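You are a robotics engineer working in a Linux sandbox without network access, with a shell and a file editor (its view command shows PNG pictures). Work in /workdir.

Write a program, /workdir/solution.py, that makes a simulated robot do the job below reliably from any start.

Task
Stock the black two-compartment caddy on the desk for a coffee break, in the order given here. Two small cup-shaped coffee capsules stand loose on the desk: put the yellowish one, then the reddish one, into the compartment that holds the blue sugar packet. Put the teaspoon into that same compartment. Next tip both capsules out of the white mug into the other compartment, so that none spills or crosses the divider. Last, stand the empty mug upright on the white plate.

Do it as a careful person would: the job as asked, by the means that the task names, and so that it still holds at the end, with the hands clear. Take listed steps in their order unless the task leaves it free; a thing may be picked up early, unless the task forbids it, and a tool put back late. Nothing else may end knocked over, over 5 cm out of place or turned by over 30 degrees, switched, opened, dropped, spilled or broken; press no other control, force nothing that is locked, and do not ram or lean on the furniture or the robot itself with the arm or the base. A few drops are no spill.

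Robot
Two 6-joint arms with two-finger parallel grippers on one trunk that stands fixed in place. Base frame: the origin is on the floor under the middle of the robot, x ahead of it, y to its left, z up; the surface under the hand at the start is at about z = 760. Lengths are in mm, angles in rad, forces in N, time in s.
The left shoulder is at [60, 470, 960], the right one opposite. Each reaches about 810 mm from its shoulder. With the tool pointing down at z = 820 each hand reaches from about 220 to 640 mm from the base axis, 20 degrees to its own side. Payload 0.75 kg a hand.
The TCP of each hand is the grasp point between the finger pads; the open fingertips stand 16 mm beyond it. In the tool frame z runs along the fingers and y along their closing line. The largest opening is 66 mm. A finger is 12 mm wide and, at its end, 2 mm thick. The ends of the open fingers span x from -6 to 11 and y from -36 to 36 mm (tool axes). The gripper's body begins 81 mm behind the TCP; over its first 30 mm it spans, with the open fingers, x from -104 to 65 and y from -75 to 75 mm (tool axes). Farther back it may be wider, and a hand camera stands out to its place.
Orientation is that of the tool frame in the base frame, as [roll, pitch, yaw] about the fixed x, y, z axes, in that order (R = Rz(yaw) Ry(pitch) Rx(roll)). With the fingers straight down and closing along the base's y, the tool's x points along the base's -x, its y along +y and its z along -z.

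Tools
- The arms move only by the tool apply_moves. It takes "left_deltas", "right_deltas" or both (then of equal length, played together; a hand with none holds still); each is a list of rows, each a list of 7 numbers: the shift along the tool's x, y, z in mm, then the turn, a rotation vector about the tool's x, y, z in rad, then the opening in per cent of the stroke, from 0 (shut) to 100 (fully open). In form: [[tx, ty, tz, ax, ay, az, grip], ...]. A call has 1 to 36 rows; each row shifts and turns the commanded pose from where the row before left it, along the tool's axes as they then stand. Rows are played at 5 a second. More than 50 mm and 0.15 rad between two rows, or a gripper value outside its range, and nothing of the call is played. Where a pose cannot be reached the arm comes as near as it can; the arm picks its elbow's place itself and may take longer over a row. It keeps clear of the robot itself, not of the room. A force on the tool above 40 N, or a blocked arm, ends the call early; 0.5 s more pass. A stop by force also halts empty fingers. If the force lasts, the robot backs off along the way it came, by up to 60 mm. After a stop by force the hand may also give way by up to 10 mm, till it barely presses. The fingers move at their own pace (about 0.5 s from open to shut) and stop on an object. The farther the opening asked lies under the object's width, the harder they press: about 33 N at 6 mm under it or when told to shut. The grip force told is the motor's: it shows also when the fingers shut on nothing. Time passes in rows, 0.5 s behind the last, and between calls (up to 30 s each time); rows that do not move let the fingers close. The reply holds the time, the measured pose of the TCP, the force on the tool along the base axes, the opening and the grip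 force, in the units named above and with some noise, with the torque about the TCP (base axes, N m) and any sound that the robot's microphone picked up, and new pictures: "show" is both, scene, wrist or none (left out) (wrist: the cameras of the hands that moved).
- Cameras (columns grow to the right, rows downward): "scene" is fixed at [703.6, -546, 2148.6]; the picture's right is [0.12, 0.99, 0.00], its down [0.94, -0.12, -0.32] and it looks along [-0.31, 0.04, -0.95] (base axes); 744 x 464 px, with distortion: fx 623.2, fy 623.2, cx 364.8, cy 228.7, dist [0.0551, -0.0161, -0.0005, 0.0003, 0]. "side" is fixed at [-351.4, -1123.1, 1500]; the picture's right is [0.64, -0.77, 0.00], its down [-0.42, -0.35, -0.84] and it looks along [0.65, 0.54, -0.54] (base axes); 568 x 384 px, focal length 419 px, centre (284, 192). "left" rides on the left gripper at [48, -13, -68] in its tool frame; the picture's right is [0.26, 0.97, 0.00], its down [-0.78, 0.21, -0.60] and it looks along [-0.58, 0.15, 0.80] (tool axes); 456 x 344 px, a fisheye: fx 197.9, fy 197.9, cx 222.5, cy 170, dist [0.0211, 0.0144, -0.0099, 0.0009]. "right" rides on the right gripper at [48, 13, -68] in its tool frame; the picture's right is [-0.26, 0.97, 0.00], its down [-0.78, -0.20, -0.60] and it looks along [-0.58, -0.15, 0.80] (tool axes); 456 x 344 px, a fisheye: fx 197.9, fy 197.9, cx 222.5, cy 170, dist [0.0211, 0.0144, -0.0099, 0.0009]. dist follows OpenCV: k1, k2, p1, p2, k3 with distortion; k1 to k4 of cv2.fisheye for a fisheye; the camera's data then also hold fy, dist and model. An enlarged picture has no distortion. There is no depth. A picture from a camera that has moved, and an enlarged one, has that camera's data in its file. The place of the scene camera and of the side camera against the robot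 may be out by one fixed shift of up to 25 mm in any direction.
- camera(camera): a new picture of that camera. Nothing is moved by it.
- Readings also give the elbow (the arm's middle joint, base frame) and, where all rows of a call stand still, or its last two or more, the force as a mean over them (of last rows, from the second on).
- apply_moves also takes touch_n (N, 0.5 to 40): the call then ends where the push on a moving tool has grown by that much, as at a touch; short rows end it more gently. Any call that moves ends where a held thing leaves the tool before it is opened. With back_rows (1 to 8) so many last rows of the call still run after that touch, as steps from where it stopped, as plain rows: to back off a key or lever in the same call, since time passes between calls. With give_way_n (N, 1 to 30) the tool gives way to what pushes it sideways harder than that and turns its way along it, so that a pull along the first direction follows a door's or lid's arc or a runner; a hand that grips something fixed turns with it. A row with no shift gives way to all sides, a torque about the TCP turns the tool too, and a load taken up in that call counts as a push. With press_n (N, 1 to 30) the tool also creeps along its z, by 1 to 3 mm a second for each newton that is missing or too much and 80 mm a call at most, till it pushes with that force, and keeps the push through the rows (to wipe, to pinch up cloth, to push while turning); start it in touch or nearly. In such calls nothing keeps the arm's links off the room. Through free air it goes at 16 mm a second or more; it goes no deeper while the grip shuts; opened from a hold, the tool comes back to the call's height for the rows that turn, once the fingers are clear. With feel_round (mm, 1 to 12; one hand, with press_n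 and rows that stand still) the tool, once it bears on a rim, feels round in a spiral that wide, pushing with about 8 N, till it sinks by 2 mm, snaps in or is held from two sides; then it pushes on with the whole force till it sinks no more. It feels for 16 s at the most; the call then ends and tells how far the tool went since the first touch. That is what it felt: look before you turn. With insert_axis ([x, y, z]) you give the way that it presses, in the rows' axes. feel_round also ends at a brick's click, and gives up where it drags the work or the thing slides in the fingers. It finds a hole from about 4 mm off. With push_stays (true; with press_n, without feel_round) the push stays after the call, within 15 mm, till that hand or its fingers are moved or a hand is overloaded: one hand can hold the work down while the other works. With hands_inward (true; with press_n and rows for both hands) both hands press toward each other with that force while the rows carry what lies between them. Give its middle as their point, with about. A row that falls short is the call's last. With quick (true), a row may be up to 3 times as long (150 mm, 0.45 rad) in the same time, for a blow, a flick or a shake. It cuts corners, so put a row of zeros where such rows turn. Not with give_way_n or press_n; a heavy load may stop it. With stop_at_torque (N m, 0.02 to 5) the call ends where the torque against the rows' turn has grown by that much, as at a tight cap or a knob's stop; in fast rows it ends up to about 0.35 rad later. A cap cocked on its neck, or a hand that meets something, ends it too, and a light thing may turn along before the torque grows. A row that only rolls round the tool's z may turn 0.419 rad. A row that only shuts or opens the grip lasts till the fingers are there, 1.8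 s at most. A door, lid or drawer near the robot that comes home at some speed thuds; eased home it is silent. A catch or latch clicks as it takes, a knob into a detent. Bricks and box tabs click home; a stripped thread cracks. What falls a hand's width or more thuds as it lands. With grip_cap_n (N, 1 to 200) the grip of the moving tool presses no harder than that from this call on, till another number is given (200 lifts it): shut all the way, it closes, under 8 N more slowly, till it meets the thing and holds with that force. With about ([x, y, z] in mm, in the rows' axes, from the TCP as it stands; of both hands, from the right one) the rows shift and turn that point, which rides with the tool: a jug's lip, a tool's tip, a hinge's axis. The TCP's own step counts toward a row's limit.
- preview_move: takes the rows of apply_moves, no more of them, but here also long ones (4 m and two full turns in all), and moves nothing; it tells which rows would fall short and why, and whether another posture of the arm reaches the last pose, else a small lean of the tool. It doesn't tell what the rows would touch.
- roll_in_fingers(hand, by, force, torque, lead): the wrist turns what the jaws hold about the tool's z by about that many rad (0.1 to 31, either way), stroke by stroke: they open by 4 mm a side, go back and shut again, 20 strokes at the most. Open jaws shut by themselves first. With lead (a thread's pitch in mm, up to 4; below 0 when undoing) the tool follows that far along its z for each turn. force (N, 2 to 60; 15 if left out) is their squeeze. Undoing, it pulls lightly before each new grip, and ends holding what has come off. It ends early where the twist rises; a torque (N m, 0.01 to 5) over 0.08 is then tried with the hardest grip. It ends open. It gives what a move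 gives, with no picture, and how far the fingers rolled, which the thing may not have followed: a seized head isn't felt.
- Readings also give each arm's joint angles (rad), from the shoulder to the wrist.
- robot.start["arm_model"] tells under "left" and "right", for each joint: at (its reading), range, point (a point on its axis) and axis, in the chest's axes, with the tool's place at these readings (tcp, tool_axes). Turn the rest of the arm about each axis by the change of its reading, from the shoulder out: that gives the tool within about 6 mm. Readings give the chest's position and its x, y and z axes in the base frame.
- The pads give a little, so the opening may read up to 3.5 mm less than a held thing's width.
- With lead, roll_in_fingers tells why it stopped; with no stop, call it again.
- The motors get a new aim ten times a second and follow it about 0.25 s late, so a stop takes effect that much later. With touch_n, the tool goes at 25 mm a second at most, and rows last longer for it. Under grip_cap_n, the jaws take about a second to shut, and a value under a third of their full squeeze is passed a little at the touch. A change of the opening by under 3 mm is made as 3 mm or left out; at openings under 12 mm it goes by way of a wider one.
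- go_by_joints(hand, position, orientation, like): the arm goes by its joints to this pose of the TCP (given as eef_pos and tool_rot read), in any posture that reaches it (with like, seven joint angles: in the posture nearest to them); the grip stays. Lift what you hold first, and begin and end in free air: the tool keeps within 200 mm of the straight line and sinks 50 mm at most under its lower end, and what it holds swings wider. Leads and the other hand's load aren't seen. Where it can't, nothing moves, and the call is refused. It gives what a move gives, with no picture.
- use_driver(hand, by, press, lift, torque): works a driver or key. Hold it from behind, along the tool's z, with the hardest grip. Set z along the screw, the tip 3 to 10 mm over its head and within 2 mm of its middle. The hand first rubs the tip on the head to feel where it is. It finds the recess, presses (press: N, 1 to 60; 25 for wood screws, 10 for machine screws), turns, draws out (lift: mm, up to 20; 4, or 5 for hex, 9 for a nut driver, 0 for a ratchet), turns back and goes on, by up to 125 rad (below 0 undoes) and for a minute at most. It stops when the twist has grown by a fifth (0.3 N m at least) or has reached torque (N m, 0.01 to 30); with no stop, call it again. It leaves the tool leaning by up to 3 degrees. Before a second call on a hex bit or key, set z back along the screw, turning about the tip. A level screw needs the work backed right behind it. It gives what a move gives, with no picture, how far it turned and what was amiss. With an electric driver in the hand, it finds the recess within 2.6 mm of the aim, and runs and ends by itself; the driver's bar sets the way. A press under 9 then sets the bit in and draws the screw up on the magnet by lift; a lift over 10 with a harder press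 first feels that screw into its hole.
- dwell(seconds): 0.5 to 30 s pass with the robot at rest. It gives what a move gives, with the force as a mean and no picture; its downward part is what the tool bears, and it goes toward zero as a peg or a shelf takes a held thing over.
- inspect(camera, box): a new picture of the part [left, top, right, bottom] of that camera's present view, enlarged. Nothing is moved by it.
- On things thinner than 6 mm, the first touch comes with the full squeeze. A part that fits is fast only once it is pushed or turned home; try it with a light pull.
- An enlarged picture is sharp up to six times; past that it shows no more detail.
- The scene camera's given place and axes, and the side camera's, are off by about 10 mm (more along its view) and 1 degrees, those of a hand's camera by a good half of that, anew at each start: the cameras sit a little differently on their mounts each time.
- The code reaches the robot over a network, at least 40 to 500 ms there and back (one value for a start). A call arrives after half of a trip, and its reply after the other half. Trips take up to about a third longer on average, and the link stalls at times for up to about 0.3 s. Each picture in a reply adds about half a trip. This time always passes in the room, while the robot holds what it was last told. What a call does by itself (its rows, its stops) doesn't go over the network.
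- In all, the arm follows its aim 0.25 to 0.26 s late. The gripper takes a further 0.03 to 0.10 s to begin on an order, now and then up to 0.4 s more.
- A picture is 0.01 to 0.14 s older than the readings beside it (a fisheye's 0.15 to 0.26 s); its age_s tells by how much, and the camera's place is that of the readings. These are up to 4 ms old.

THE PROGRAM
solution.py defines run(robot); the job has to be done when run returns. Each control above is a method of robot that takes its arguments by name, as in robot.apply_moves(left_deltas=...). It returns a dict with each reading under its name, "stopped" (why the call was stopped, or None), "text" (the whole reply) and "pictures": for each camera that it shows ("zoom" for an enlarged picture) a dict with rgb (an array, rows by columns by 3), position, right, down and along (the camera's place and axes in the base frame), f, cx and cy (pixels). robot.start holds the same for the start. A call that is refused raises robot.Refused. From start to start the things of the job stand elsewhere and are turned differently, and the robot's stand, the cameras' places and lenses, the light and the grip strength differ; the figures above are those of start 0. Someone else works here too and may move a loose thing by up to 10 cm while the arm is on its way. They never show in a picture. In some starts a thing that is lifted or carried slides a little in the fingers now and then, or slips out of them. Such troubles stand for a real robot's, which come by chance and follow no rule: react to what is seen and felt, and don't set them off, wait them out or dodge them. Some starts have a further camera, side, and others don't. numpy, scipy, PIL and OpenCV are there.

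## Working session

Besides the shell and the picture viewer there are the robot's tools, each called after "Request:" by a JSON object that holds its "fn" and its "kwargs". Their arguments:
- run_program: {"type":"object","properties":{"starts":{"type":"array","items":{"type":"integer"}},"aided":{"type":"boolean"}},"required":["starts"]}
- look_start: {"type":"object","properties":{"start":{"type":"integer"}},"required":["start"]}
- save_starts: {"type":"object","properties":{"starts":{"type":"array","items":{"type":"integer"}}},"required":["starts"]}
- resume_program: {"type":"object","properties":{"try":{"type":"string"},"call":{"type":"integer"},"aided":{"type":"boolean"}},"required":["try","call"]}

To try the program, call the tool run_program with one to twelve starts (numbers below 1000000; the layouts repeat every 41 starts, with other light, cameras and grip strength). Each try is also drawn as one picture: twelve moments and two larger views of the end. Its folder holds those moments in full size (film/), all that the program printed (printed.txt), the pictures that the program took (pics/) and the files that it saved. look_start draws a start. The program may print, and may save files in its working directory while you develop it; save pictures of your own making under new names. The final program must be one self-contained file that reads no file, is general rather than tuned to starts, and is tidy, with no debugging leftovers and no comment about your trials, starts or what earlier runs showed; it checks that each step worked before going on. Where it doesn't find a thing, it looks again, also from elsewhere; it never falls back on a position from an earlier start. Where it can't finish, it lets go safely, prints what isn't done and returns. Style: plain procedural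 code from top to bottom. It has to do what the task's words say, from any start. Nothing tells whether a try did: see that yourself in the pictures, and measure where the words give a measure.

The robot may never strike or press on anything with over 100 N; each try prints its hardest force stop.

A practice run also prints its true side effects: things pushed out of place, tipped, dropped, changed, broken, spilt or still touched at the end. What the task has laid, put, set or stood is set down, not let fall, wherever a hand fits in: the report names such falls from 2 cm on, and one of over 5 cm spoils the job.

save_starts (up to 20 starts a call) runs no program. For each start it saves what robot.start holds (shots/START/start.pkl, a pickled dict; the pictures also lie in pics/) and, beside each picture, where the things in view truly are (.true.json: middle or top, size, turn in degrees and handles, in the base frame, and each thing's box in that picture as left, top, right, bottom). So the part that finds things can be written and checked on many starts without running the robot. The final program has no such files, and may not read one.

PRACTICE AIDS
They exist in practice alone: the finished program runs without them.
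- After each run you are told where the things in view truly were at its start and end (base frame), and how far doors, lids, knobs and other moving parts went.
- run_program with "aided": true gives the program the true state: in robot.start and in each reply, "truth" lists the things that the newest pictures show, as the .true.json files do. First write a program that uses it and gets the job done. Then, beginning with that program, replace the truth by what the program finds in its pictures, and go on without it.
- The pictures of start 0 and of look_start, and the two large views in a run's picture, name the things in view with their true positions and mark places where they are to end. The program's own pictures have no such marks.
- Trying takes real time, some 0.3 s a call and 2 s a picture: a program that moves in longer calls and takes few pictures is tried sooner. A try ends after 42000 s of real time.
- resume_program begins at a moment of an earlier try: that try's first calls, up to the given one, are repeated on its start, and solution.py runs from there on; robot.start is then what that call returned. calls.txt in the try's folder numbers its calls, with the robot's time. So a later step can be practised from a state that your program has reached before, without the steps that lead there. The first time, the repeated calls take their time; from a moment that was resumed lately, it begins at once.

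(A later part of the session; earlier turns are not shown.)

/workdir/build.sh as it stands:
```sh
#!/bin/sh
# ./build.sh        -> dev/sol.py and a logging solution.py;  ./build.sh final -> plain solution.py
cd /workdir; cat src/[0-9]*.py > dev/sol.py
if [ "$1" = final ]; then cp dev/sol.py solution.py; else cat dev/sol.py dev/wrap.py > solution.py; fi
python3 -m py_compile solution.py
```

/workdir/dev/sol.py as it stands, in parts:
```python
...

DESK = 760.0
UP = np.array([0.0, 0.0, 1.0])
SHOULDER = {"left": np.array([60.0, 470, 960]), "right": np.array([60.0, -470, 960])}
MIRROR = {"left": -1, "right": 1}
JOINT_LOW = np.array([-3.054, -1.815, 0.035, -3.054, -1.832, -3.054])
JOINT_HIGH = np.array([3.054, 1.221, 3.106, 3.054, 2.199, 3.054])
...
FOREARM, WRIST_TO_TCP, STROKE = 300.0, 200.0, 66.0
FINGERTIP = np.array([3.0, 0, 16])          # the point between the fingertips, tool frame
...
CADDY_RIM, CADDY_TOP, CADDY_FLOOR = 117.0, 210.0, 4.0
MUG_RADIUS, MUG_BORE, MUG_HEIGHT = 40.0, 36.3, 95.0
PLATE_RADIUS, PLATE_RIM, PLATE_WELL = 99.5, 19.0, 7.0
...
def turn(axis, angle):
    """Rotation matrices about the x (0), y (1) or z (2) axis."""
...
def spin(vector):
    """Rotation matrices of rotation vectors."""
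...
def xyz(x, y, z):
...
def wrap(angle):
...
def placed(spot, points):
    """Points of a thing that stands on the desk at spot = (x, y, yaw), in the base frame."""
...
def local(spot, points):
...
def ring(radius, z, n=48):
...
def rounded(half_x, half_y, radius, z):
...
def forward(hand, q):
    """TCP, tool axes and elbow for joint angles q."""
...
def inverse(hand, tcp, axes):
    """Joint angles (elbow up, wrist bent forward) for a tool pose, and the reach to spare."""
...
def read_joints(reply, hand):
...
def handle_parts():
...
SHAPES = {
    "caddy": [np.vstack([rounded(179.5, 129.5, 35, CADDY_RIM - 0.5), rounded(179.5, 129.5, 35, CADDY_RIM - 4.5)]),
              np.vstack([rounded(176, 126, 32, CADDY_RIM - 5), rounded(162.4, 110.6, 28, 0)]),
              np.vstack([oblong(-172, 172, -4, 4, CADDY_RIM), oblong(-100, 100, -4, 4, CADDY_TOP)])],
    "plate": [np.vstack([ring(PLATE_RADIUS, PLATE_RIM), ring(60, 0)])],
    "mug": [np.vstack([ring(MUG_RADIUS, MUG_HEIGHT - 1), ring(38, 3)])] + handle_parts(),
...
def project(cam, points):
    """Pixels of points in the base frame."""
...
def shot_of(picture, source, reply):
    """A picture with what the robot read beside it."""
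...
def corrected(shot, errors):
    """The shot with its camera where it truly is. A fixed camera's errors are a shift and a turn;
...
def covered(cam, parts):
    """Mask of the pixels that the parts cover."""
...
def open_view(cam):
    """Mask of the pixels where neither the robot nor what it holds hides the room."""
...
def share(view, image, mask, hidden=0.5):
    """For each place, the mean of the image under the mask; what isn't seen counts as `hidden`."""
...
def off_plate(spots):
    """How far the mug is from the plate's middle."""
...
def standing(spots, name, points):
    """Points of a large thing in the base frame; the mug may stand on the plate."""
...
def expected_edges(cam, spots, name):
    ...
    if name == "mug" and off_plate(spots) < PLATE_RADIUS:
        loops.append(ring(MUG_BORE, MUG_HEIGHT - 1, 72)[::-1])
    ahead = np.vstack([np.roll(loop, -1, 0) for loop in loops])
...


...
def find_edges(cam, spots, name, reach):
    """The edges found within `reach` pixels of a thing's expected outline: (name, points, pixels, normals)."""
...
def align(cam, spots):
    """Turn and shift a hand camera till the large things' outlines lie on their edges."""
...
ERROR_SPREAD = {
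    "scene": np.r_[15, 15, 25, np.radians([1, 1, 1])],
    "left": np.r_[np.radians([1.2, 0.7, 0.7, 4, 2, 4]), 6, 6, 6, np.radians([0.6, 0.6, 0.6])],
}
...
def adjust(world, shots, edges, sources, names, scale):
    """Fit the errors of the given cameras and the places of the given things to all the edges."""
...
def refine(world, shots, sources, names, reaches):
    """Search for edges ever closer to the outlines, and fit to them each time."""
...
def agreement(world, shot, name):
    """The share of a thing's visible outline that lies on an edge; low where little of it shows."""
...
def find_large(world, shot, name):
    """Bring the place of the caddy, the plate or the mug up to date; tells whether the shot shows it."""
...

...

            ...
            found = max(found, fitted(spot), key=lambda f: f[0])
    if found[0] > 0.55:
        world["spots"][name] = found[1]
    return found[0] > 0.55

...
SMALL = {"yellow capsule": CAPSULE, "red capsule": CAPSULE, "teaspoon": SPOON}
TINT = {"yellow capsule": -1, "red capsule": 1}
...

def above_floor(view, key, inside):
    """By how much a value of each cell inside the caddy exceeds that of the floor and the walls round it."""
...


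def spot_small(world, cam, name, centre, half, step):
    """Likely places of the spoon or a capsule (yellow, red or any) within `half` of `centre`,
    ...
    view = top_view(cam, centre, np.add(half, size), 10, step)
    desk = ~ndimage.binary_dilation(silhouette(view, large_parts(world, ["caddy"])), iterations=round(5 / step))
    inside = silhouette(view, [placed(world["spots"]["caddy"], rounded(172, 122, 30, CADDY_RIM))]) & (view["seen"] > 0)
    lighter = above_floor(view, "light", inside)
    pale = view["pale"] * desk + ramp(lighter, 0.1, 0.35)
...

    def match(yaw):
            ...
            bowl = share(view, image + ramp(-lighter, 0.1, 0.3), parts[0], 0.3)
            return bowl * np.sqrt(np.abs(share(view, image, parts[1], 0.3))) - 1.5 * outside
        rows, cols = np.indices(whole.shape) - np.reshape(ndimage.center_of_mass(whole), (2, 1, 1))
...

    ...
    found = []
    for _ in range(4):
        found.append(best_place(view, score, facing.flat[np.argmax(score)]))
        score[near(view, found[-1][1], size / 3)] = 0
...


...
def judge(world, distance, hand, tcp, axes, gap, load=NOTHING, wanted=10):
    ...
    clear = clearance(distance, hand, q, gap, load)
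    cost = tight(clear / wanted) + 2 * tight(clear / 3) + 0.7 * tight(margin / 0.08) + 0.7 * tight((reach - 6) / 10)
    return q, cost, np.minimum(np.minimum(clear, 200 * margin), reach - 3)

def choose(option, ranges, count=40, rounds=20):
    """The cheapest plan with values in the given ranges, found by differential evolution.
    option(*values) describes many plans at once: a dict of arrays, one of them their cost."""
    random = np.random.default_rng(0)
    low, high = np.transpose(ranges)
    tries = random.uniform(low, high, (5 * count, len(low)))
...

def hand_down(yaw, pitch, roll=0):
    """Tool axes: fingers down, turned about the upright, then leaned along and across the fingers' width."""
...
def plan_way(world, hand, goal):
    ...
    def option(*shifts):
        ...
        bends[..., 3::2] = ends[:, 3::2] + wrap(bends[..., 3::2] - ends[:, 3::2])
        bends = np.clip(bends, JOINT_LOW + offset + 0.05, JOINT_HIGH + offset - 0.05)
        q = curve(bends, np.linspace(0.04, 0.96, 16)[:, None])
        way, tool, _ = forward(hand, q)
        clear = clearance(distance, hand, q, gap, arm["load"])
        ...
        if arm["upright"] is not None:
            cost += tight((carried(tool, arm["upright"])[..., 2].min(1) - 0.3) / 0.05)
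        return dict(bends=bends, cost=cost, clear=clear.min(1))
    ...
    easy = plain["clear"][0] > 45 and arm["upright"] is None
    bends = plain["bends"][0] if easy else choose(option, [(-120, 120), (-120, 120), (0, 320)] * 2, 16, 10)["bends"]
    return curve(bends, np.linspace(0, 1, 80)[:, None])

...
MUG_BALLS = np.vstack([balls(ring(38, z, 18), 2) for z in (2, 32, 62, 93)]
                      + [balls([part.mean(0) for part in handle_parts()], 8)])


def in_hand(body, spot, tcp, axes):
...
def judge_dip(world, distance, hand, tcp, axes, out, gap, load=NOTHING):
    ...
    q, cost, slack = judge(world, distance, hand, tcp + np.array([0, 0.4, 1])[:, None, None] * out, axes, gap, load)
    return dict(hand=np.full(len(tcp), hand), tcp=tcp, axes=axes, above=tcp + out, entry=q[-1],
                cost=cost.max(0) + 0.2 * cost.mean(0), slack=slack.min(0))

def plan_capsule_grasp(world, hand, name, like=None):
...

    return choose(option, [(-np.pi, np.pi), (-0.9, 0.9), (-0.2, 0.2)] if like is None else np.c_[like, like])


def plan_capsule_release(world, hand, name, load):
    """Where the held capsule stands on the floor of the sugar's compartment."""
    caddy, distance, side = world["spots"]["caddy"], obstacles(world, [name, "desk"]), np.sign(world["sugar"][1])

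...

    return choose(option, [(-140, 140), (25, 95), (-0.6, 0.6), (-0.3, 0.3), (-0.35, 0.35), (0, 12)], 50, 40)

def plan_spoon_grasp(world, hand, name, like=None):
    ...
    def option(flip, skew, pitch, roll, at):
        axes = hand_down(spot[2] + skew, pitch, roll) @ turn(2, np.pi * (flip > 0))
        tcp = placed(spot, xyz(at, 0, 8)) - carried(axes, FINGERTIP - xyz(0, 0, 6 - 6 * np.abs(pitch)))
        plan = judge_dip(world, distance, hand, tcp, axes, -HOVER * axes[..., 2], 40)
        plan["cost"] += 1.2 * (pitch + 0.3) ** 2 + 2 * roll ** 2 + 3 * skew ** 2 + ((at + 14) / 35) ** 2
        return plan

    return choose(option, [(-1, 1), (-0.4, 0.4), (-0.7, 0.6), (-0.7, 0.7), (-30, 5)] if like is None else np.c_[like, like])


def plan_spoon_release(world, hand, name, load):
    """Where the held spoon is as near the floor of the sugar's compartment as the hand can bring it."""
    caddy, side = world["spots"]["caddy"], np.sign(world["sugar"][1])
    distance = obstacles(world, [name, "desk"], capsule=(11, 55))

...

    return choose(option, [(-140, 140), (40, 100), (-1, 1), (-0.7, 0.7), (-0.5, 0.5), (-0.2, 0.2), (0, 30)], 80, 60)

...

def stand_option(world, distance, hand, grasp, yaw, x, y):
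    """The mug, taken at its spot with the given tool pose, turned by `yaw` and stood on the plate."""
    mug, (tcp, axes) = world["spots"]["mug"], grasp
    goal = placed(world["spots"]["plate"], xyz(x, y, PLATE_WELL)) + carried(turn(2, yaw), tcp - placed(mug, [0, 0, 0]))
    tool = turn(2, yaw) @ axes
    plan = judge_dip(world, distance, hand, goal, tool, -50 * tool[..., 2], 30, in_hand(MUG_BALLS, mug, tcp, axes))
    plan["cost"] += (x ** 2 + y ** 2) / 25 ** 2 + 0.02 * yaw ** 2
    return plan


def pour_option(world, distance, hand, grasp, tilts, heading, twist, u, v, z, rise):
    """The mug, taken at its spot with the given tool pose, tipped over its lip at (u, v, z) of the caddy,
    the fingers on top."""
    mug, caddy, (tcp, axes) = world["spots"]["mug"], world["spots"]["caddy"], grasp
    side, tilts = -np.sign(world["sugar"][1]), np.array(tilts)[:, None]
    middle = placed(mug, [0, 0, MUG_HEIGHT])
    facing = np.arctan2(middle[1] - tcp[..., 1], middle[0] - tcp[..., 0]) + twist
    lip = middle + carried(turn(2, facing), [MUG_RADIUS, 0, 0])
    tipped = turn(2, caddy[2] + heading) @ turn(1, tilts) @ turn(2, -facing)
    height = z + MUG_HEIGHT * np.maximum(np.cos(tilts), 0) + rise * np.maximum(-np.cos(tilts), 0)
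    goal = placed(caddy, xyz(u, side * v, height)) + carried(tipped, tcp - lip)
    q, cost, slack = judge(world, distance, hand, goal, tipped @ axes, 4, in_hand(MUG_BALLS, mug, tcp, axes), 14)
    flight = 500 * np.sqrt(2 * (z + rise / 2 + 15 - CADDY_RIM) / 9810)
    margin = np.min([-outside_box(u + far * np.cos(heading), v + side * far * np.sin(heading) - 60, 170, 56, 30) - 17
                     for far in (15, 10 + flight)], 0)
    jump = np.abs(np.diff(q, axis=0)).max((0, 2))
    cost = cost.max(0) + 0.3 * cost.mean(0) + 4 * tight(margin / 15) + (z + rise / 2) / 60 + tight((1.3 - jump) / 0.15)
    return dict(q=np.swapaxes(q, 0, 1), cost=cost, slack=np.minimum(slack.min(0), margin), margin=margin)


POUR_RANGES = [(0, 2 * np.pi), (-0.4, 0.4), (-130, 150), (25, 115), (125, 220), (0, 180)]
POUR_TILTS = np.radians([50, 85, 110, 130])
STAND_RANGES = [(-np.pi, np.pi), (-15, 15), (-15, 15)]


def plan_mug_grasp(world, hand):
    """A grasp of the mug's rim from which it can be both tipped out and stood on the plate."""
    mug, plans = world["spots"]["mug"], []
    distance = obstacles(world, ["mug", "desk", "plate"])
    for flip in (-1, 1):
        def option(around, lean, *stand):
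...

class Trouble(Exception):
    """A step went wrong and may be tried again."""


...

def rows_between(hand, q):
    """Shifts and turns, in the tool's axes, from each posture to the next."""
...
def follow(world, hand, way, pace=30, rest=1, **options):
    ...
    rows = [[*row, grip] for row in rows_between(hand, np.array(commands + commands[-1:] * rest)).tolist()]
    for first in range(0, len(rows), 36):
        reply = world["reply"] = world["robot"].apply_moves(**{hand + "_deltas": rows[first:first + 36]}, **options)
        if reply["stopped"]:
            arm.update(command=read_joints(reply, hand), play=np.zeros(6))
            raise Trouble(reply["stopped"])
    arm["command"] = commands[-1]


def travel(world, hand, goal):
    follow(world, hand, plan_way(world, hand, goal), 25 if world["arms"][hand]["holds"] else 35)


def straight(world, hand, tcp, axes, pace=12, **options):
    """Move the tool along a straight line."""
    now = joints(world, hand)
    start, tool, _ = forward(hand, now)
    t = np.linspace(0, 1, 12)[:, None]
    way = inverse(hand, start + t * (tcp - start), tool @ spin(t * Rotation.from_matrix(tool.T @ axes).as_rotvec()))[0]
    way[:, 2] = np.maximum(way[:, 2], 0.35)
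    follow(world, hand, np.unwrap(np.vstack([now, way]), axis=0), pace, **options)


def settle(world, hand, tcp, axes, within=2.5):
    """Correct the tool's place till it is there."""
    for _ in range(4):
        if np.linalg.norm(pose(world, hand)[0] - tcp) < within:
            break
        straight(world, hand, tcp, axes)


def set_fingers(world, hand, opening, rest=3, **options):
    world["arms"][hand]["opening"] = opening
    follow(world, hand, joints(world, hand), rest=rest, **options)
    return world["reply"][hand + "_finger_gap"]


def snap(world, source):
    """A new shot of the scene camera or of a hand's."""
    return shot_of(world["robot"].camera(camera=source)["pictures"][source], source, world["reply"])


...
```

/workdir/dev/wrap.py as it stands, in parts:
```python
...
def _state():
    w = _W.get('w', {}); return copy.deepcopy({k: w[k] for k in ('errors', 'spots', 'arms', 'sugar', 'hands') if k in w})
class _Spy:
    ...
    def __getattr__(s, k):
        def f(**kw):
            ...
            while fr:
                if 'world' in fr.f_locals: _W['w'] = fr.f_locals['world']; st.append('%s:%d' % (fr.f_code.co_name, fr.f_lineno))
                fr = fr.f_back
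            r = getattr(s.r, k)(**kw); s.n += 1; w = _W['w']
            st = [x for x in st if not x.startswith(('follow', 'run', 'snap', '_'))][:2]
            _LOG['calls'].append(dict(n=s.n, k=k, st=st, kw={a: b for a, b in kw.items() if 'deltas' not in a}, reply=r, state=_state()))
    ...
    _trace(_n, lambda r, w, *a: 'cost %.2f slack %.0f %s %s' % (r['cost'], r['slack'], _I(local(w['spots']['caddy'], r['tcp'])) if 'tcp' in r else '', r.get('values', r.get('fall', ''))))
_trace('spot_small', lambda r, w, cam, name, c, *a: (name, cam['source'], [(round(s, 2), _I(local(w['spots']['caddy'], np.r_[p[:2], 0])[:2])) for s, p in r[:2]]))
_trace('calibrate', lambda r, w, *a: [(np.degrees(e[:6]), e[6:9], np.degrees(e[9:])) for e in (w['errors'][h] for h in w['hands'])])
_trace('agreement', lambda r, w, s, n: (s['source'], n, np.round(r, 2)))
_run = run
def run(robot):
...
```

View /workdir/pics/t.png

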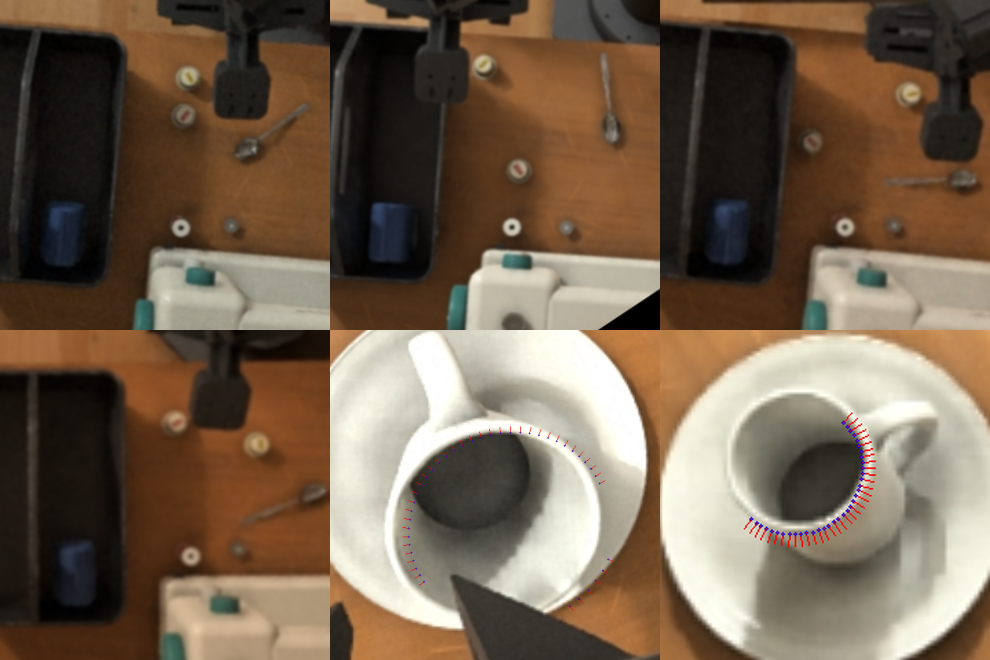

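```bash
cd /workdir && python3 - <<'E'
def sub(p,*pairs):
    s=open(p).read()
    for a,b in pairs:
        assert s.count(a)>=1,(p,a)
        s=s.replace(a,b)
    open(p,'w').write(s)
sub('src/20_vision.py',('MUG_HEIGHT - 1, 72)[::-1])','MUG_HEIGHT - 1, 72))'))
sub('src/10_base.py',('DESK = 760.0\n','RANDOM = np.random.default_rng(0)\nDESK = 760.0\n'))
sub('src/25_small.py',
 ('''            return bowl * np.sqrt(np.abs(share(view, image, parts[1], 0.3))) - 1.5 * outside''','''            return np.sqrt(np.abs(bowl * share(view, image, parts[1], 0.3))) - 1.5 * outside'''),
 ('''    desk = ~ndimage.binary_dilation(silhouette(view, large_parts(world, ["caddy"])), iterations=round(5 / step))
    inside = silhouette(view, [placed(world["spots"]["caddy"], rounded(172, 122, 30, CADDY_RIM))]) & (view["seen"] > 0)
''','''    caddy, mouth = large_parts(world, ["caddy"]), placed(world["spots"]["caddy"], rounded(172, 122, 30, CADDY_RIM))
    desk = ~ndimage.binary_dilation(silhouette(view, caddy), iterations=round(5 / step))
    inside = silhouette(view, [mouth]) & ~silhouette(view, caddy[2:]) & (view["seen"] > 0)
'''))
sub('src/30_plan.py',('    random = np.random.default_rng(0)\n',''),('random.','RANDOM.'),
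 ('''        bends = np.clip(bends, JOINT_LOW + offset + 0.05, JOINT_HIGH + offset - 0.05)
''','''        bends = np.clip(bends, JOINT_LOW + offset + 0.05, JOINT_HIGH + offset - 0.05)
        bends[..., 2] = np.maximum(bends[..., 2], 0.95)     # a stretched arm reads its friction as a force
'''),('.min(1) - 0.3) / 0.05)','.min(1) - 0.4) / 0.05)'),
 ('0.7 * tight((reach - 6) / 10)','tight((reach - 8) / 12)'))
sub('src/32_grasp.py',
 ('''def plan_capsule_release(world, hand, name, load):
    """Where the held capsule stands on the floor of the sugar's compartment."""
''','''def plan_capsule_release(world, hand, name, like=None):
    """Where the held capsule stands on the floor of the sugar's compartment."""
    load = world["arms"][hand]["load"]
'''),
 ('(-0.2, 0.2)] if like is None else np.c_[like, like])','(-0.2, 0.2)], like)'),
 ('(0, 12)], 50, 40)','(0, 12)], like, 50, 40)'),
 ('(-30, 5)] if like is None else np.c_[like, like])','(-30, 5)], like)'),
 ('''        tcp = placed(spot, xyz(at, 0, 8)) - carried(axes, FINGERTIP - xyz(0, 0, 6 - 6 * np.abs(pitch)))
''','''        sink = 2 + 11 * np.abs(axes[:, 2, 1])       # lets the lower finger stay on the desk while it closes
        tcp = placed(spot, xyz(at, 0, 6 + sink)) - carried(axes, FINGERTIP - xyz(0, 0, 6 - 6 * np.abs(pitch)))
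'''),
 ('''((at + 14) / 35) ** 2
        return plan''','''((at + 14) / 35) ** 2
        return dict(plan, sink=sink)'''),
 ('def plan_spoon_release(world, hand, name, load):','def plan_spoon_release(world, hand, name, like=None):'),
 ('''    caddy, side = world["spots"]["caddy"], np.sign(world["sugar"][1])
    distance = obstacles(world, [name, "desk"], capsule''','''    caddy, side, load = world["spots"]["caddy"], np.sign(world["sugar"][1]), world["arms"][hand]["load"]
    distance = obstacles(world, [name, "desk"], capsule'''),
 ('(0, 30)], 80, 60)','(0, 30)], like, 80, 60)'),
 ('''dict(hand=np.full(len(tcp), hand), tcp=tcp, axes=axes, above=tcp + out, entry=q[-1],
                cost=cost.max(0) + 0.2 * cost.mean(0), slack=slack.min(0))''','''dict(tcp=tcp, axes=axes, entry=q[-1], cost=cost.max(0) + 0.2 * cost.mean(0), slack=slack.min(0))'''),
 ('''dict(q=np.swapaxes(q, 0, 1), cost=cost, slack=np.minimum(slack.min(0), margin), margin=margin)''','''dict(way=np.swapaxes(q, 0, 1), entry=q[0], cost=cost, slack=np.minimum(slack.min(0), margin))'''),
 ('''POUR_RANGES = [(0, 2 * np.pi), (-0.4, 0.4), (-130, 150), (25, 115), (125, 220), (0, 180)]
POUR_TILTS = np.radians([50, 85, 110, 130])
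STAND_RANGES = [(-np.pi, np.pi), (-15, 15), (-15, 15)]


''',''),
)
s=open('src/32_grasp.py').read()
a=s.index('def stand_option(')
s=s[:a]+'''def stand_option(world, distance, hand, grasp, yaw, x, y):
    """The mug, taken at its spot with the given tool pose, turned by `yaw` and stood on the plate."""
    mug, (tcp, axes) = world["spots"]["mug"], grasp
    foot = standing(world["spots"], "mug", [0, 0, 0])
    goal = placed(world["spots"]["plate"], xyz(x, y, PLATE_WELL)) + carried(turn(2, yaw), tcp - foot)
    tool = turn(2, yaw) @ axes
    plan = judge_dip(world, distance, hand, goal, tool, -55 * tool[..., 2], 30, in_hand(MUG_BALLS, mug, tcp, axes))
    plan["cost"] += (x ** 2 + y ** 2) / 20 ** 2 + 0.02 * yaw ** 2
    return plan


def plan_stand(world, hand, name, like=None):
    distance, grasp = obstacles(world, [name, "desk", "plate"]), world["arms"][hand]["grasp"]
    return choose(lambda *values: stand_option(world, distance, hand, grasp, *values), STAND_RANGES, like)


def plan_pour(world, hand, name, grasp=None):
    """The mug tipped, fingers on top, over its lip at (u, v, z) of the caddy, so that what rolls out
    falls clear of the rim and the divider."""
    mug, caddy, side = world["spots"][name], world["spots"]["caddy"], -np.sign(world["sugar"][1])
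    distance, (tcp, axes) = obstacles(world, [name, "desk", "plate"]), grasp or world["arms"][hand]["grasp"]
    middle, load = placed(mug, [0, 0, MUG_HEIGHT]), in_hand(MUG_BALLS, mug, tcp, axes)

    def option(heading, twist, u, v, z, rise, degrees=(50, 85, 110, 130)):
        tilts = np.radians(degrees)[:, None]
        facing = np.arctan2(middle[1] - tcp[1], middle[0] - tcp[0]) + twist
        lip = middle + carried(turn(2, facing), [MUG_RADIUS, 0, 0])
        tipped = turn(2, caddy[2] + heading) @ turn(1, tilts) @ turn(2, -facing)
        height = z + MUG_HEIGHT * np.maximum(np.cos(tilts), 0) + rise * np.maximum(-np.cos(tilts), 0)
        goal = placed(caddy, xyz(u, side * v, height)) + carried(tipped, tcp - lip)
        q, cost, slack = judge(world, distance, hand, goal, tipped @ axes, 4, load, 14)
        flight = 500 * np.sqrt(2 * (z + rise / 2 + 15 - CADDY_RIM) / 9810)
        margin = np.min([-outside_box(u + far * np.cos(heading), v + side * far * np.sin(heading) - 60, 170, 56, 30)
                         for far in (15, 10 + flight)], 0) - 17
        jump = np.abs(np.diff(q, axis=0)).max((0, 2))
        cost = cost.max(0) + 0.3 * cost.mean(0) + 4 * tight(margin / 15) + tight((1.3 - jump) / 0.15)
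        return dict(way=np.swapaxes(q, 0, 1), entry=q[0], cost=cost + (z + rise / 2) / 60,
                    slack=np.minimum(slack.min(0), margin))

    plan = choose(option, [(0, 2 * np.pi), (-0.4, 0.4), (-130, 150), (25, 115), (125, 220), (0, 180)], None, 50, 40)
    return dict(plan, way=option(*plan["values"][:, None], np.arange(50, 131, 5))["way"][0])


def plan_mug_grasp(world, hand, name, like=None):
    """A grasp of the mug's rim from which it can be both tipped out and stood on the plate."""
    mug, distance = world["spots"][name], obstacles(world, [name, "desk", "plate"])

    def option(around, flip, lean, *stand):
        tcp, axes = rim_grasp(mug, around, flip, lean)
        plan = judge_dip(world, distance, hand, tcp, axes, -HOVER * axes[..., 2], 40)
        end = stand_option(world, distance, hand, (tcp, axes), *stand)
        plan["cost"] += end["cost"] + 2 * lean ** 2 + tight((0.9 - np.abs(np.abs(around) - 1.4)) / 0.15)
        return dict(plan, slack=np.minimum(plan["slack"], end["slack"]))

    if like is not None:
        return choose(option, None, like)
    plans = [choose(option, [(-2.4, 2.4), (flip, flip), (-0.6, 0.6), *STAND_RANGES]) for flip in (-1, 1)]
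    for plan in plans:
        plan["cost"] += plan_pour(world, hand, name, (plan["tcp"], plan["axes"]))["cost"]
    return min(plans, key=lambda plan: plan["cost"])


# For each thing: its body, its planners, the opening to take it with, the gaps that mean that it is held,
# the squeeze (N), how far the hand leans on it to set it down, and how much wider the fingers then open.
HANDLING = {
    **{name: dict(body=CAPSULE_BALLS, grasp=plan_capsule_grasp, release=plan_capsule_release,
                  opening=58, gaps=(18, 44), squeeze=10, lean=2, slacken=16) for name in TINT},
    "teaspoon": dict(body=SPOON_BALLS, grasp=plan_spoon_grasp, release=plan_spoon_release,
                     opening=30, gaps=(0.7, 16), squeeze=200, lean=2, slacken=16),
    "mug": dict(body=MUG_BALLS, grasp=plan_mug_grasp, release=plan_stand,
                opening=40, gaps=(0.7, 14), squeeze=200, lean=8, slacken=25),
}
'''
s=s.replace('''                      + [balls([part.mean(0) for part in handle_parts()], 8)])
''','''                      + [balls([part.mean(0) for part in handle_parts()], 8)])
STAND_RANGES = [(-np.pi, np.pi), (-12, 12), (-12, 12)]
''')
open('src/32_grasp.py','w').write(s)

s=open('src/30_plan.py').read()
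a=s.index('def choose(');b=s.index('def hand_down(')
s=s[:a]+'''def choose(option, ranges, like=None, count=40, rounds=20):
    """The cheapest plan with values in the given ranges, found by differential evolution, or the plan with the
    values `like`. option(*values) describes many plans at once: a dict of arrays, one of them their cost."""
    if like is None:
        low, high = np.transpose(ranges)
        tries = RANDOM.uniform(low, high, (5 * count, len(low)))
        costs = option(*tries.T)["cost"]
        tries, costs = tries[np.argsort(costs)[:count]], np.sort(costs)[:count]
        for _ in range(rounds):
            leaders = tries[np.argsort(costs)[RANDOM.integers(0, count // 4, count)]]
            step = leaders - tries + RANDOM.permutation(tries) - RANDOM.permutation(tries)
            new = np.clip(tries + RANDOM.uniform(0.3, 0.9, (count, 1)) * step, low, high)
            new_costs = option(*new.T)["cost"]
            better = new_costs < costs
            tries[better], costs[better] = new[better], new_costs[better]
        like = tries[np.argmin(costs)]
    return dict({key: value[0] for key, value in option(*like[:, None]).items()}, values=like)


'''+s[b:]
s=s.replace('''    bends = plain["bends"][0] if easy else choose(option, [(-120, 120), (-120, 120), (0, 320)] * 2, 16, 10)["bends"]
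''','''    ranges = [(-120, 120), (-120, 120), (0, 320)] * 2
    bends = plain["bends"][0] if easy else choose(option, ranges, None, 16, 10)["bends"]
''')
open('src/30_plan.py','w').write(s)

s=open('src/35_move.py').read()
a=s.index('    for first in range(0, len(rows), 36):')
s=s[:a]+'''    for first in range(0, len(rows), 36):
        reply = world["reply"] = world["robot"].apply_moves(**{hand + "_deltas": rows[first:first + 36]}, **options)
        arm["command"] = commands[min(first + 36, len(commands) - 1)]
        if reply["stopped"]:
            arm.update(command=read_joints(reply, hand), play=np.zeros(6))
            world["reply"] = world["robot"].dwell(seconds=2)
        check_grip(world, hand)
        if reply["stopped"]:
            raise Trouble(reply["stopped"])


def check_grip(world, hand):
    arm, name = world["arms"][hand], world["arms"][hand]["holds"]
    if name and finger_gap(world, hand) < HANDLING[name]["gaps"][0]:
        arm.update(EMPTY)
        raise Trouble(f"the {name} slipped out of the fingers")


def advance(world, hand, way, pace, **options):
    """Follow a way into a tight place and remember it, to come back out along it."""
    world["arms"][hand]["trail"] += [joints(world, hand), *way]
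    follow(world, hand, way, pace, **options)


def withdraw(world, hand, pace=15):
    trail = world["arms"][hand]["trail"]
    if trail:
        nearest = np.argmin(np.abs(trail - joints(world, hand)).max(1))
        follow(world, hand, trail[nearest::-1], pace)
        trail.clear()


def travel(world, hand, goal):
    """Go to a posture through free air; an empty hand opens on the way."""
    arm = world["arms"][hand]
    withdraw(world, hand)
    arm["opening"] = 0 if arm["holds"] else STROKE
    follow(world, hand, plan_way(world, hand, goal), 25 if arm["holds"] else 35)


def line(world, hand, tcp, axes):
    """Postures that take the tool straight to a pose."""
    now = joints(world, hand)
    start, tool, _ = forward(hand, now)
    t = np.linspace(0, 1, 12)[:, None]
    way = inverse(hand, start + t * (tcp - start), tool @ spin(t * Rotation.from_matrix(tool.T @ axes).as_rotvec()))[0]
    way[:, 2] = np.maximum(way[:, 2], 0.35)
    return np.unwrap(np.vstack([now, way]), axis=0)


def reach(world, hand, tcp, axes, pace, within, **options):
    """Advance straight to a pose and correct what friction has left of the way."""
    advance(world, hand, line(world, hand, tcp, axes), pace, **options)
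    for _ in range(3):
        miss = np.linalg.norm(pose(world, hand)[0] - tcp)
        if miss < within:
            break
        if miss > within + 14:
            raise Trouble("something is in the hand's way")
        follow(world, hand, line(world, hand, tcp, axes), pace)


def set_fingers(world, hand, opening, **options):
    """Open or close the fingers and wait till they stand still; tells their gap."""
    world["arms"][hand]["opening"] = opening
    for _ in range(6):
        before = finger_gap(world, hand)
        follow(world, hand, joints(world, hand), rest=3, **options)
        if min(abs(finger_gap(world, hand) - before), abs(finger_gap(world, hand) - opening)) < 0.6:
            break
    return finger_gap(world, hand)


def snap(world, source, box=None):
    """A new shot of the scene camera or of a hand's; with a box, that part of it enlarged."""
    robot, arm = world["robot"], world["arms"].get(source)
    reply = robot.inspect(camera=source, box=box) if box else robot.camera(camera=source)
    shot = shot_of(reply["pictures"]["zoom" if box else source], source, world["reply"])
    if arm and arm["holds"]:
        shot["held"] = [1.1 * arm["load"][:, :3] - 0.1 * arm["load"][:, :3].mean(0)]
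    return shot


def look(world, source, box=None):
    return corrected(snap(world, source, box), world["errors"])


def sharpen(world, cam, spot, radius):
    """The camera's view of what lies round a spot, enlarged if it is too coarse."""
    point = placed(spot, [0, 0, 10])
    if np.linalg.norm(point - cam["position"]) < cam["f"]:
        return cam
    pixels = project(cam, point + ring(radius, 0, 16))
    size = np.array(cam["rgb"].shape[1::-1])
    low = np.clip(pixels.min(0), 0, size - 40)
    return look(world, cam["source"], [int(v) for v in np.r_[low, np.clip(pixels.max(0), low + 40, size)]])
'''
s=s.replace('''def rows_between(''','''def finger_gap(world, hand):
    return world["reply"][hand + "_finger_gap"]


def rows_between(''').replace('''

class Trouble''','''EMPTY = dict(holds=None, load=NOTHING, upright=None)


class Trouble''')
open('src/35_move.py','w').write(s)
E
cat > src/40_task.py <<'E'


# ---------------------------------------------------------------- finding things

def folded(bearing):
    """The posture of an arm that is drawn in, with the hand high over the desk."""
    return np.array([bearing, -0.35, 1.65, 0, 1.8, 0])


def park(world, hands):
    """Fold the arms and swing them away from the caddy."""
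    for hand in hands:
        towards = world["spots"]["caddy"][:2] - SHOULDER[hand][:2]
        goal = folded(np.clip(np.arctan2(towards[1], towards[0]) - MIRROR[hand] * 1.4, -2.2, 2.2))
        if np.abs(joints(world, hand) - goal).max() > 0.1:
            travel(world, hand, goal)


def make_room(world, hand):
    park(world, [other for other in world["hands"] if other != hand])


def holder(world, name):
    return next((hand for hand, arm in world["arms"].items() if arm["holds"] == name), None)


def survey(world):
    """Find the caddy, the plate and the mug, and give the scene camera's last shot. While one of them
    doesn't show, the folded arms swing on, which uncovers the desk and lets their cameras look too."""
    missing, sources = [name for name in SHAPES if not holder(world, name)], ["scene"]
    for bearing in (-2.0, -1.3, -0.6, 0.1, 0.8, 0.0):
        for source in sources:
            shot = snap(world, source)
            missing = [name for name in missing if not find_large(world, shot, name)]
        if not missing:
            return shot
        for hand in SHOULDER:
            follow(world, hand, np.linspace(joints(world, hand), folded(MIRROR[hand] * bearing)))
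        sources = [*SHOULDER, "scene"]
    raise Trouble(f"the {missing[0]} is not to be seen")


def calibrate(world, overview):
    """Look at the caddy from several postures to learn where the hands and cameras truly are; gives the shots."""
    spots, shots = world["spots"], [overview]
    for hand in world["hands"]:
        make_room(world, hand)
        target = placed(spots["caddy"], [0, 0, 60])
        if np.linalg.norm(spots["plate"][:2] - SHOULDER[hand][:2]) < 700:
            target = 0.6 * target + 0.4 * placed(spots["plate"], [0, 0, 0])
        postures = viewpoints(world, hand, target, (330, 480), 7)
        while postures:
            postures.sort(key=lambda q: np.abs(q - joints(world, hand)).max())
            travel(world, hand, postures.pop(0))
            shots.append(snap(world, hand))
    cams = [corrected(shot, world["errors"]) for shot in shots]
    cams[1:] = [align(cam, spots) for cam in cams[1:]]
    sources, names = ["scene", *world["hands"]], list(SHAPES)
    adjust(world, shots, [[find_edges(cam, spots, name, 3) for name in names] for cam in cams], sources, names, 5)
    refine(world, shots, sources, names, (6, 3, 2))
    if np.percentile([agreement(world, shot, "caddy") for shot in shots], 25) < 0.6:
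        raise Trouble("the cameras don't agree on where the caddy is")
    return shots


def get_bearings(world):
    """Find the large things and the sugar, and calibrate the arms that can reach the caddy."""
    world["errors"] = {source: 0 * spread for source, spread in ERROR_SPREAD.items()}
    park(world, world["hands"])
    shot = survey(world)
    refine(world, [shot], ["scene"], list(SHAPES), (8, 4, 2))
    map_clutter(world, corrected(shot, world["errors"]))
    world["hands"] = [hand for hand in ("right", "left")
                      if np.linalg.norm(world["spots"]["caddy"][:2] - SHOULDER[hand][:2]) < 780]
    for shot in calibrate(world, shot):
        sugar = spot_sugar(world, corrected(shot, world["errors"]))
        if sugar is not None:
            world["sugar"] = sugar
            return
    raise Trouble("the sugar packet is not to be seen")


def overview(world):
    """Park the arms and bring the picture of the desk up to date; gives the scene camera's view."""
    park(world, world["hands"])
    cam = corrected(survey(world), world["errors"])
    map_clutter(world, cam)
    return cam


def sights(world, places):
    """Views of the desk: first the scene camera's, then those of a hand's camera from round each place."""
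    yield overview(world), world["spots"]["caddy"], [450, 700]
    for place in places:
        hand = min(world["hands"], key=lambda hand: np.linalg.norm(place[:2] - SHOULDER[hand][:2]))
        make_room(world, hand)
        for posture in viewpoints(world, hand, placed(place, [0, 0, 0]), (260, 400), 3, 0.85):
            travel(world, hand, posture)
            yield look(world, hand), place, 200


def search(world, cam, name, centre, half, least=0.5):
    """Bring the place of a small thing up to date; tells whether the camera sees it within `half` of `centre`.
    Places where a close look has not borne it out count for less."""
    def doubt(spot):
        return 0.25 * sum(np.linalg.norm(spot[:2] - old[:2]) < 15 for old in world["missed"][name])

    found = [(least, None)]
    for score, spot in spot_small(world, cam, name, centre, half, 2.5):
        if score > max(found, key=lambda f: f[0])[0] * 0.6:
            score, spot = spot_small(world, sharpen(world, cam, spot, 110), name, spot, 15, 1.0)[0]
            found.append((score - doubt(spot), spot))
    spot = max(found, key=lambda f: f[0])[1]
    if spot is not None:
        world["spots"][name] = spot
        erase_clutter(world, name)
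    return spot is not None


def find_small(world, name):
    """Look for a small thing till it shows: everywhere, where it last was, beside the caddy and in it."""
    places = [placed(world["spots"]["caddy"], [-40, np.sign(world["sugar"][1]) * v, 0]) for v in (280, 60, -280)]
    if name in world["spots"]:
        places.insert(0, world["spots"][name])
    for cam, centre, half in sights(world, places):
        if search(world, cam, name, centre, half):
            return
    raise Trouble(f"the {name} is not to be seen")


def shift_of(world, hand, name):
    """Look at a thing again; tells how far it is from where it was thought to be."""
    old = world["spots"][name]
    if name in SHAPES:
        seen = find_large(world, snap(world, "scene" if name == "caddy" else hand), name)
    else:
        cam = look(world, hand)
        seen = search(world, cam, name, old, 15, 0.4) or search(world, cam, name, old, 130)
        world["missed"][name] += [] if seen else [old]
    if not seen:
        raise Trouble(f"the {name} is no longer where it was")
    new = world["spots"][name]
    return np.hypot(np.linalg.norm(new[:2] - old[:2]), 30 * wrap(new[2] - old[2]) * (name != "plate"))


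# ---------------------------------------------------------------- taking and setting down

def hover(world, hand, name, planner, watched):
    """Plan and go to the plan's entry, anew for as long as the watched thing turns out to be elsewhere."""
    make_room(world, hand)
    for _ in range(4):
        plan = planner(world, hand, name)
        if plan["slack"] < -5:
            raise Trouble(f"the hand can't get at the {watched}")
        travel(world, hand, plan["entry"])
        if shift_of(world, hand, watched) < 8:
            return plan
    raise Trouble(f"the {watched} doesn't stay in its place")


def take(world, name):
    """Pick a thing up with the hand that suits it best."""
    how = HANDLING[name]
    hand = best_hand(world, name)
    arm = world["arms"][hand]
    plan = hover(world, hand, name, how["grasp"], name)
    arm["opening"] = how["opening"]
    for back, pace, within in ((40, 12, 5), (0, 8, 2.5)):
        plan = how["grasp"](world, hand, name, plan["values"])
        reach(world, hand, plan["tcp"] - back * plan["axes"][:, 2], plan["axes"], pace, within, grip_cap_n=200)
        if shift_of(world, hand, name) > 8:
            raise Trouble(f"the {name} has moved")
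    plan = how["grasp"](world, hand, name, plan["values"])
    follow(world, hand, line(world, hand, plan["tcp"] - plan.get("sink", 0) * UP, plan["axes"]), 5)
    if not how["gaps"][0] < set_fingers(world, hand, 0, grip_cap_n=how["squeeze"]) < how["gaps"][1]:
        set_fingers(world, hand, how["opening"])
        raise Trouble(f"the fingers missed the {name}")
    tcp, axes = pose(world, hand)
    arm.update(holds=name, grasp=(tcp, axes), load=in_hand(how["body"], world["spots"][name], tcp, axes),
               upright=UP @ axes if name == "mug" else None, taken=plan)
    withdraw(world, hand, 10)


def best_hand(world, name):
    def cost(hand):
        plan = how["grasp"](world, hand, name)
        arm = dict(grasp=(plan["tcp"], plan["axes"]),
                   load=in_hand(how["body"], world["spots"][name], plan["tcp"], plan["axes"]))
        return plan["cost"] + how["release"](dict(world, arms={hand: arm}), hand, name)["cost"]

    how = HANDLING[name]
    return min(world["hands"], key=cost) if len(world["hands"]) > 1 else world["hands"][0]


def set_down(world, hand, plan):
    """From the plan's entry, lower the held thing till it stands, let go and come back."""
    arm, tcp, axes = world["arms"][hand], plan["tcp"], plan["axes"]
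    name, how = arm["holds"], HANDLING[arm["holds"]]
    out = forward(hand, plan["entry"])[0] - tcp
    reach(world, hand, tcp + 28 * out / np.linalg.norm(out), axes, 16, 4)
    reach(world, hand, tcp - how["lean"] * UP, axes, 6, how["lean"] + 6)
    set_fingers(world, hand, finger_gap(world, hand) + how["slacken"])
    (was, were), (tcp, axes), spot = arm["grasp"], pose(world, hand), world["spots"][name]
    foot, ahead = tcp + (placed(spot, [[0, 0, 0], [1, 0, 0]]) - was) @ were @ axes.T
    world["spots"][name] = np.r_[foot[:2], np.arctan2(*(ahead - foot)[1::-1])]
    arm.update(EMPTY)
    withdraw(world, hand)


# ---------------------------------------------------------------- the steps; each can be taken up again

def stowed(world, name):
    return compartment(world, world["spots"][name]) == 1


def stock(world, name):
    """Put a capsule or the spoon into the sugar's compartment."""
    if not holder(world, name):
        find_small(world, name)
        if stowed(world, name):
            return
        take(world, name)
    else:
        overview(world)
    hand = holder(world, name)
    set_down(world, hand, hover(world, hand, name, HANDLING[name]["release"], "caddy"))
    if not (search(world, look(world, hand), name, world["spots"][name], 40, 0.25) and stowed(world, name)):
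        raise Trouble(f"the {name} doesn't show in the compartment")


def mug_is_empty(world, hand):
    """Whether nothing coloured shows inside the held mug."""
    arm, cam = world["arms"][hand], dict(look(world, hand), held=[])
    mouth = in_hand(balls(ring(MUG_BORE - 4, MUG_HEIGHT)), world["spots"]["mug"], *arm["grasp"])[:, :3]
    inside = covered(cam, [cam["tcp"] + mouth @ cam["tool"].T]) * open_view(cam) > 0
    r, g, _ = np.log(cv2.GaussianBlur(cam["rgb"].astype(np.float32), (0, 0), 1.5)[inside] + 6).T
    return np.sum(g - r > np.median(g - r) + 0.25) < 20


def tip_out(world):
    """Tip the mug's capsules into the other compartment."""
    overview(world)
    if not holder(world, "mug"):
        take(world, "mug")
    hand = holder(world, "mug")
    advance(world, hand, hover(world, hand, "mug", plan_pour, "caddy")["way"], 10, rest=5)
    withdraw(world, hand, 20)
    if not mug_is_empty(world, hand):
        raise Trouble("a capsule is still in the mug")


def stand_mug(world):
    """Stand the mug on the plate."""
    if not holder(world, "mug"):
        overview(world)
        if off_plate(world["spots"]) < 25:
            return
        take(world, "mug")
    elif not find_large(world, snap(world, "scene"), "plate"):
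        overview(world)
    hand = holder(world, "mug")
    plan = hover(world, hand, "mug", plan_stand, "plate")
    set_down(world, hand, plan_stand(world, hand, "mug", plan["values"]))
    shot = snap(world, hand)
    if not (find_large(world, shot, "plate") and find_large(world, shot, "mug") and off_plate(world["spots"]) < 25):
        raise Trouble("the mug doesn't stand on the plate")


def count_tipped(world):
    """Make sure that both capsules from the mug lie in the other compartment."""
    side = -np.sign(world["sugar"][1])
    seen = []
    for cam, _, _ in sights(world, [placed(world["spots"]["caddy"], [u, 60 * side, 0]) for u in (-80, 80)]):
        middle = placed(world["spots"]["caddy"], [0, 60 * side, 0])
        for score, spot in spot_small(world, sharpen(world, cam, middle, 190), "capsule", middle, 170, 1.5, 8):
            if score > 0.3 and compartment(world, spot) == -1 and all(np.linalg.norm(spot - old) > 24 for old in seen):
                seen.append(spot)
        if len(seen) >= 2:
            return
    raise Trouble(f"{len(seen)} of the mug's capsules can be seen in the compartment")


def attempt(world, step, *arguments):
    """Take a step, again and again while it goes wrong; gives the last trouble, or None once it has worked."""
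    for _ in range(8):
        try:
            return step(world, *arguments)
        except (Trouble, world["robot"].Refused) as error:
            trouble = error
    return trouble


def clear_hands(world):
    """Put back whatever is still held, and park the arms."""
    for hand, arm in world["arms"].items():
        if arm["holds"]:
            travel(world, hand, arm["taken"]["entry"])
            set_down(world, hand, arm["taken"])
    park(world, world["hands"])


def run(robot):
    world = dict(robot=robot, reply=robot.start, spots={}, hands=[], missed={name: [] for name in SMALL},
                 arms={hand: dict(EMPTY, command=read_joints(robot.start, hand), play=np.zeros(6), opening=STROKE,
                                  trail=[]) for hand in SHOULDER})
    steps = [("find the caddy, the mug and the plate", get_bearings),
             *[(f"put the {name} beside the sugar", stock, name) for name in SMALL],
             ("tip the mug out into the other compartment", tip_out),
             ("stand the mug on the plate", stand_mug),
             ("make sure of both capsules in the other compartment", count_tipped)]
    for done, (_, *step) in enumerate(steps):
        trouble = attempt(world, *step)
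        if trouble:
            print(f"Not done, because {trouble}: " + "; ".join(text for text, *_ in steps[done:]))
            break
    trouble = attempt(world, clear_hands)
    if trouble:
        print(f"Not done, because {trouble}: clear the hands")
E
python3 - <<'E'
p='/workdir/src/25_small.py';s=open(p).read()
s=s.replace('def spot_small(world, cam, name, centre, half, step):','def spot_small(world, cam, name, centre, half, step, count=4):').replace('    for _ in range(4):\n        found.append','    for _ in range(count):\n        found.append')
open(p,'w').write(s)
E
cat > dev/ed.py <<'E'
import glob
def sub(*pairs):
    for a,b in pairs:
        hits=[p for p in sorted(glob.glob('/workdir/src/*.py'))+['/workdir/dev/wrap.py'] if a in open(p).read()]
        assert len(hits)==1,(hits,a)
        s=open(hits[0]).read();assert s.count(a)==1,a
        open(hits[0],'w').write(s.replace(a,b))
def func(name,text):
    "replace a top-level function"
    import re
    for p in glob.glob('/workdir/src/*.py'):
        s=open(p).read();m=re.search(r'^def %s\(.*?(?=\n\n\n|\n*\Z)'%name,s,re.S|re.M)
        if m: open(p,'w').write((s[:m.start()]+text.strip('\n')+s[m.end():]) if text else s[:m.start()-3]+s[m.end():]);return
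    raise KeyError(name)
E
./build.sh; python3 -m pyflakes dev/sol.py 2>&1 | head
```

```text
python3.13: No module named pyflakes
```

```bash
cd /workdir/dev && python3 - <<'E'
from ed import *
sub(('''    reach(world, hand, tcp - how["lean"] * UP, axes, 6, how["lean"] + 6)
''','''    advance(world, hand, line(world, hand, tcp - how["lean"] * UP, axes), 6)
    if pose(world, hand)[0][2] > tcp[2] + 18:
        raise Trouble(f"the {name} doesn't come down")
'''),
('''        arm.update(EMPTY)
        raise Trouble(f"the {name} slipped''','''        arm.update(EMPTY)
        world["spots"][name] = np.r_[pose(world, hand)[0][:2], world["spots"][name][2]]
        raise Trouble(f"the {name} slipped'''),
('''    if found[0] > 0.55:
        world["spots"][name] = found[1]
    return found[0] > 0.55''','''    if found[0] < 0.55:
        return False
    for inside in [other for other in SMALL if name == "caddy" and stowed(world, other)]:
        spot = world["spots"][inside]
        world["spots"][inside] = np.r_[placed(found[1], local(last, spot))[:2], spot[2] + found[1][2] - last[2]]
    world["spots"][name] = found[1]
    return True'''),
('lean=2, slacken=16) for','lean=3, slacken=16) for'),('lean=2, slacken=16),','lean=3, slacken=16),'),
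)
func('stowed','')
sub(('def above_floor(','''def stowed(world, name):
    return name in world["spots"] and compartment(world, world["spots"][name]) == 1


def above_floor('''))
func('find_small','''
def find_small(world, name):
    """Look for a small thing till it shows: all over the desk, where it last was, beside the caddy and in it.
    One that was let go in its compartment and shows nowhere else lies hidden there."""
    places = [placed(world["spots"]["caddy"], [-40, np.sign(world["sugar"][1]) * v, 0]) for v in (280, 60, -280)]
    if name in world["spots"]:
        places.insert(0, world["spots"][name])
    inside = stowed(world, name)
    for cam, centre, half in sights(world, places):
        if inside and search(world, cam, name, world["spots"][name], 40, 0.25):
            return
        if search(world, cam, name, centre, half, 0.7 if inside else 0.5):
            return
    if not inside:
        raise Trouble(f"the {name} is not to be seen")
''')
s=open('wrap.py').read()
a=s.index("_trace('spot_small'");b=s.index("_run = run")
s=s[:a]+'''_P = lambda w, p: _I(local(w['spots']['caddy'], np.r_[p[:2], 0])[:2])
_trace('spot_small', lambda r, w, cam, name, c, h, st, *a: '%s %s %s %s' % (name[:3], cam['source'][0], st, [(round(s, 2), *_P(w, p)) for s, p in r if s > .25]))
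_trace('calibrate', lambda r, w, *a: [(np.degrees(e[:6]), e[6:9], np.degrees(e[9:])) for e in (w['errors'][h] for h in w['hands'])] + [round(agreement(w, s, 'caddy'), 2) for s in r])
_trace('find_large', lambda r, w, s, n: (s['source'], n, r) + ((round(agreement(w, s, n), 2), _P(w, w['spots'][n]), round(w['spots'][n][2] * 57.3)) if n in w['spots'] and 'caddy' in w['spots'] else ()))
_trace('mug_is_empty', lambda r, *a: r)
def _tinit(s, t): _say('    TROUBLE', t[:90])
Trouble.__init__ = _tinit
'''+s[b:]
s=s.replace("('follow', 'run', 'snap', '_'))][:2]","('follow', 'run', 'snap', '_', 'look', 'advance', 'attempt'))][:2]").replace("st.append('%s:%d' % (fr.f_code.co_name, fr.f_lineno))","st.append(fr.f_code.co_name)")
s=s.replace("('errors', 'spots', 'arms', 'sugar', 'hands')","('errors', 'spots', 'arms', 'sugar', 'hands', 'missed')")
open('wrap.py','w').write(s)
E
cd ..; ./build.sh
```

```text
(no output)
```

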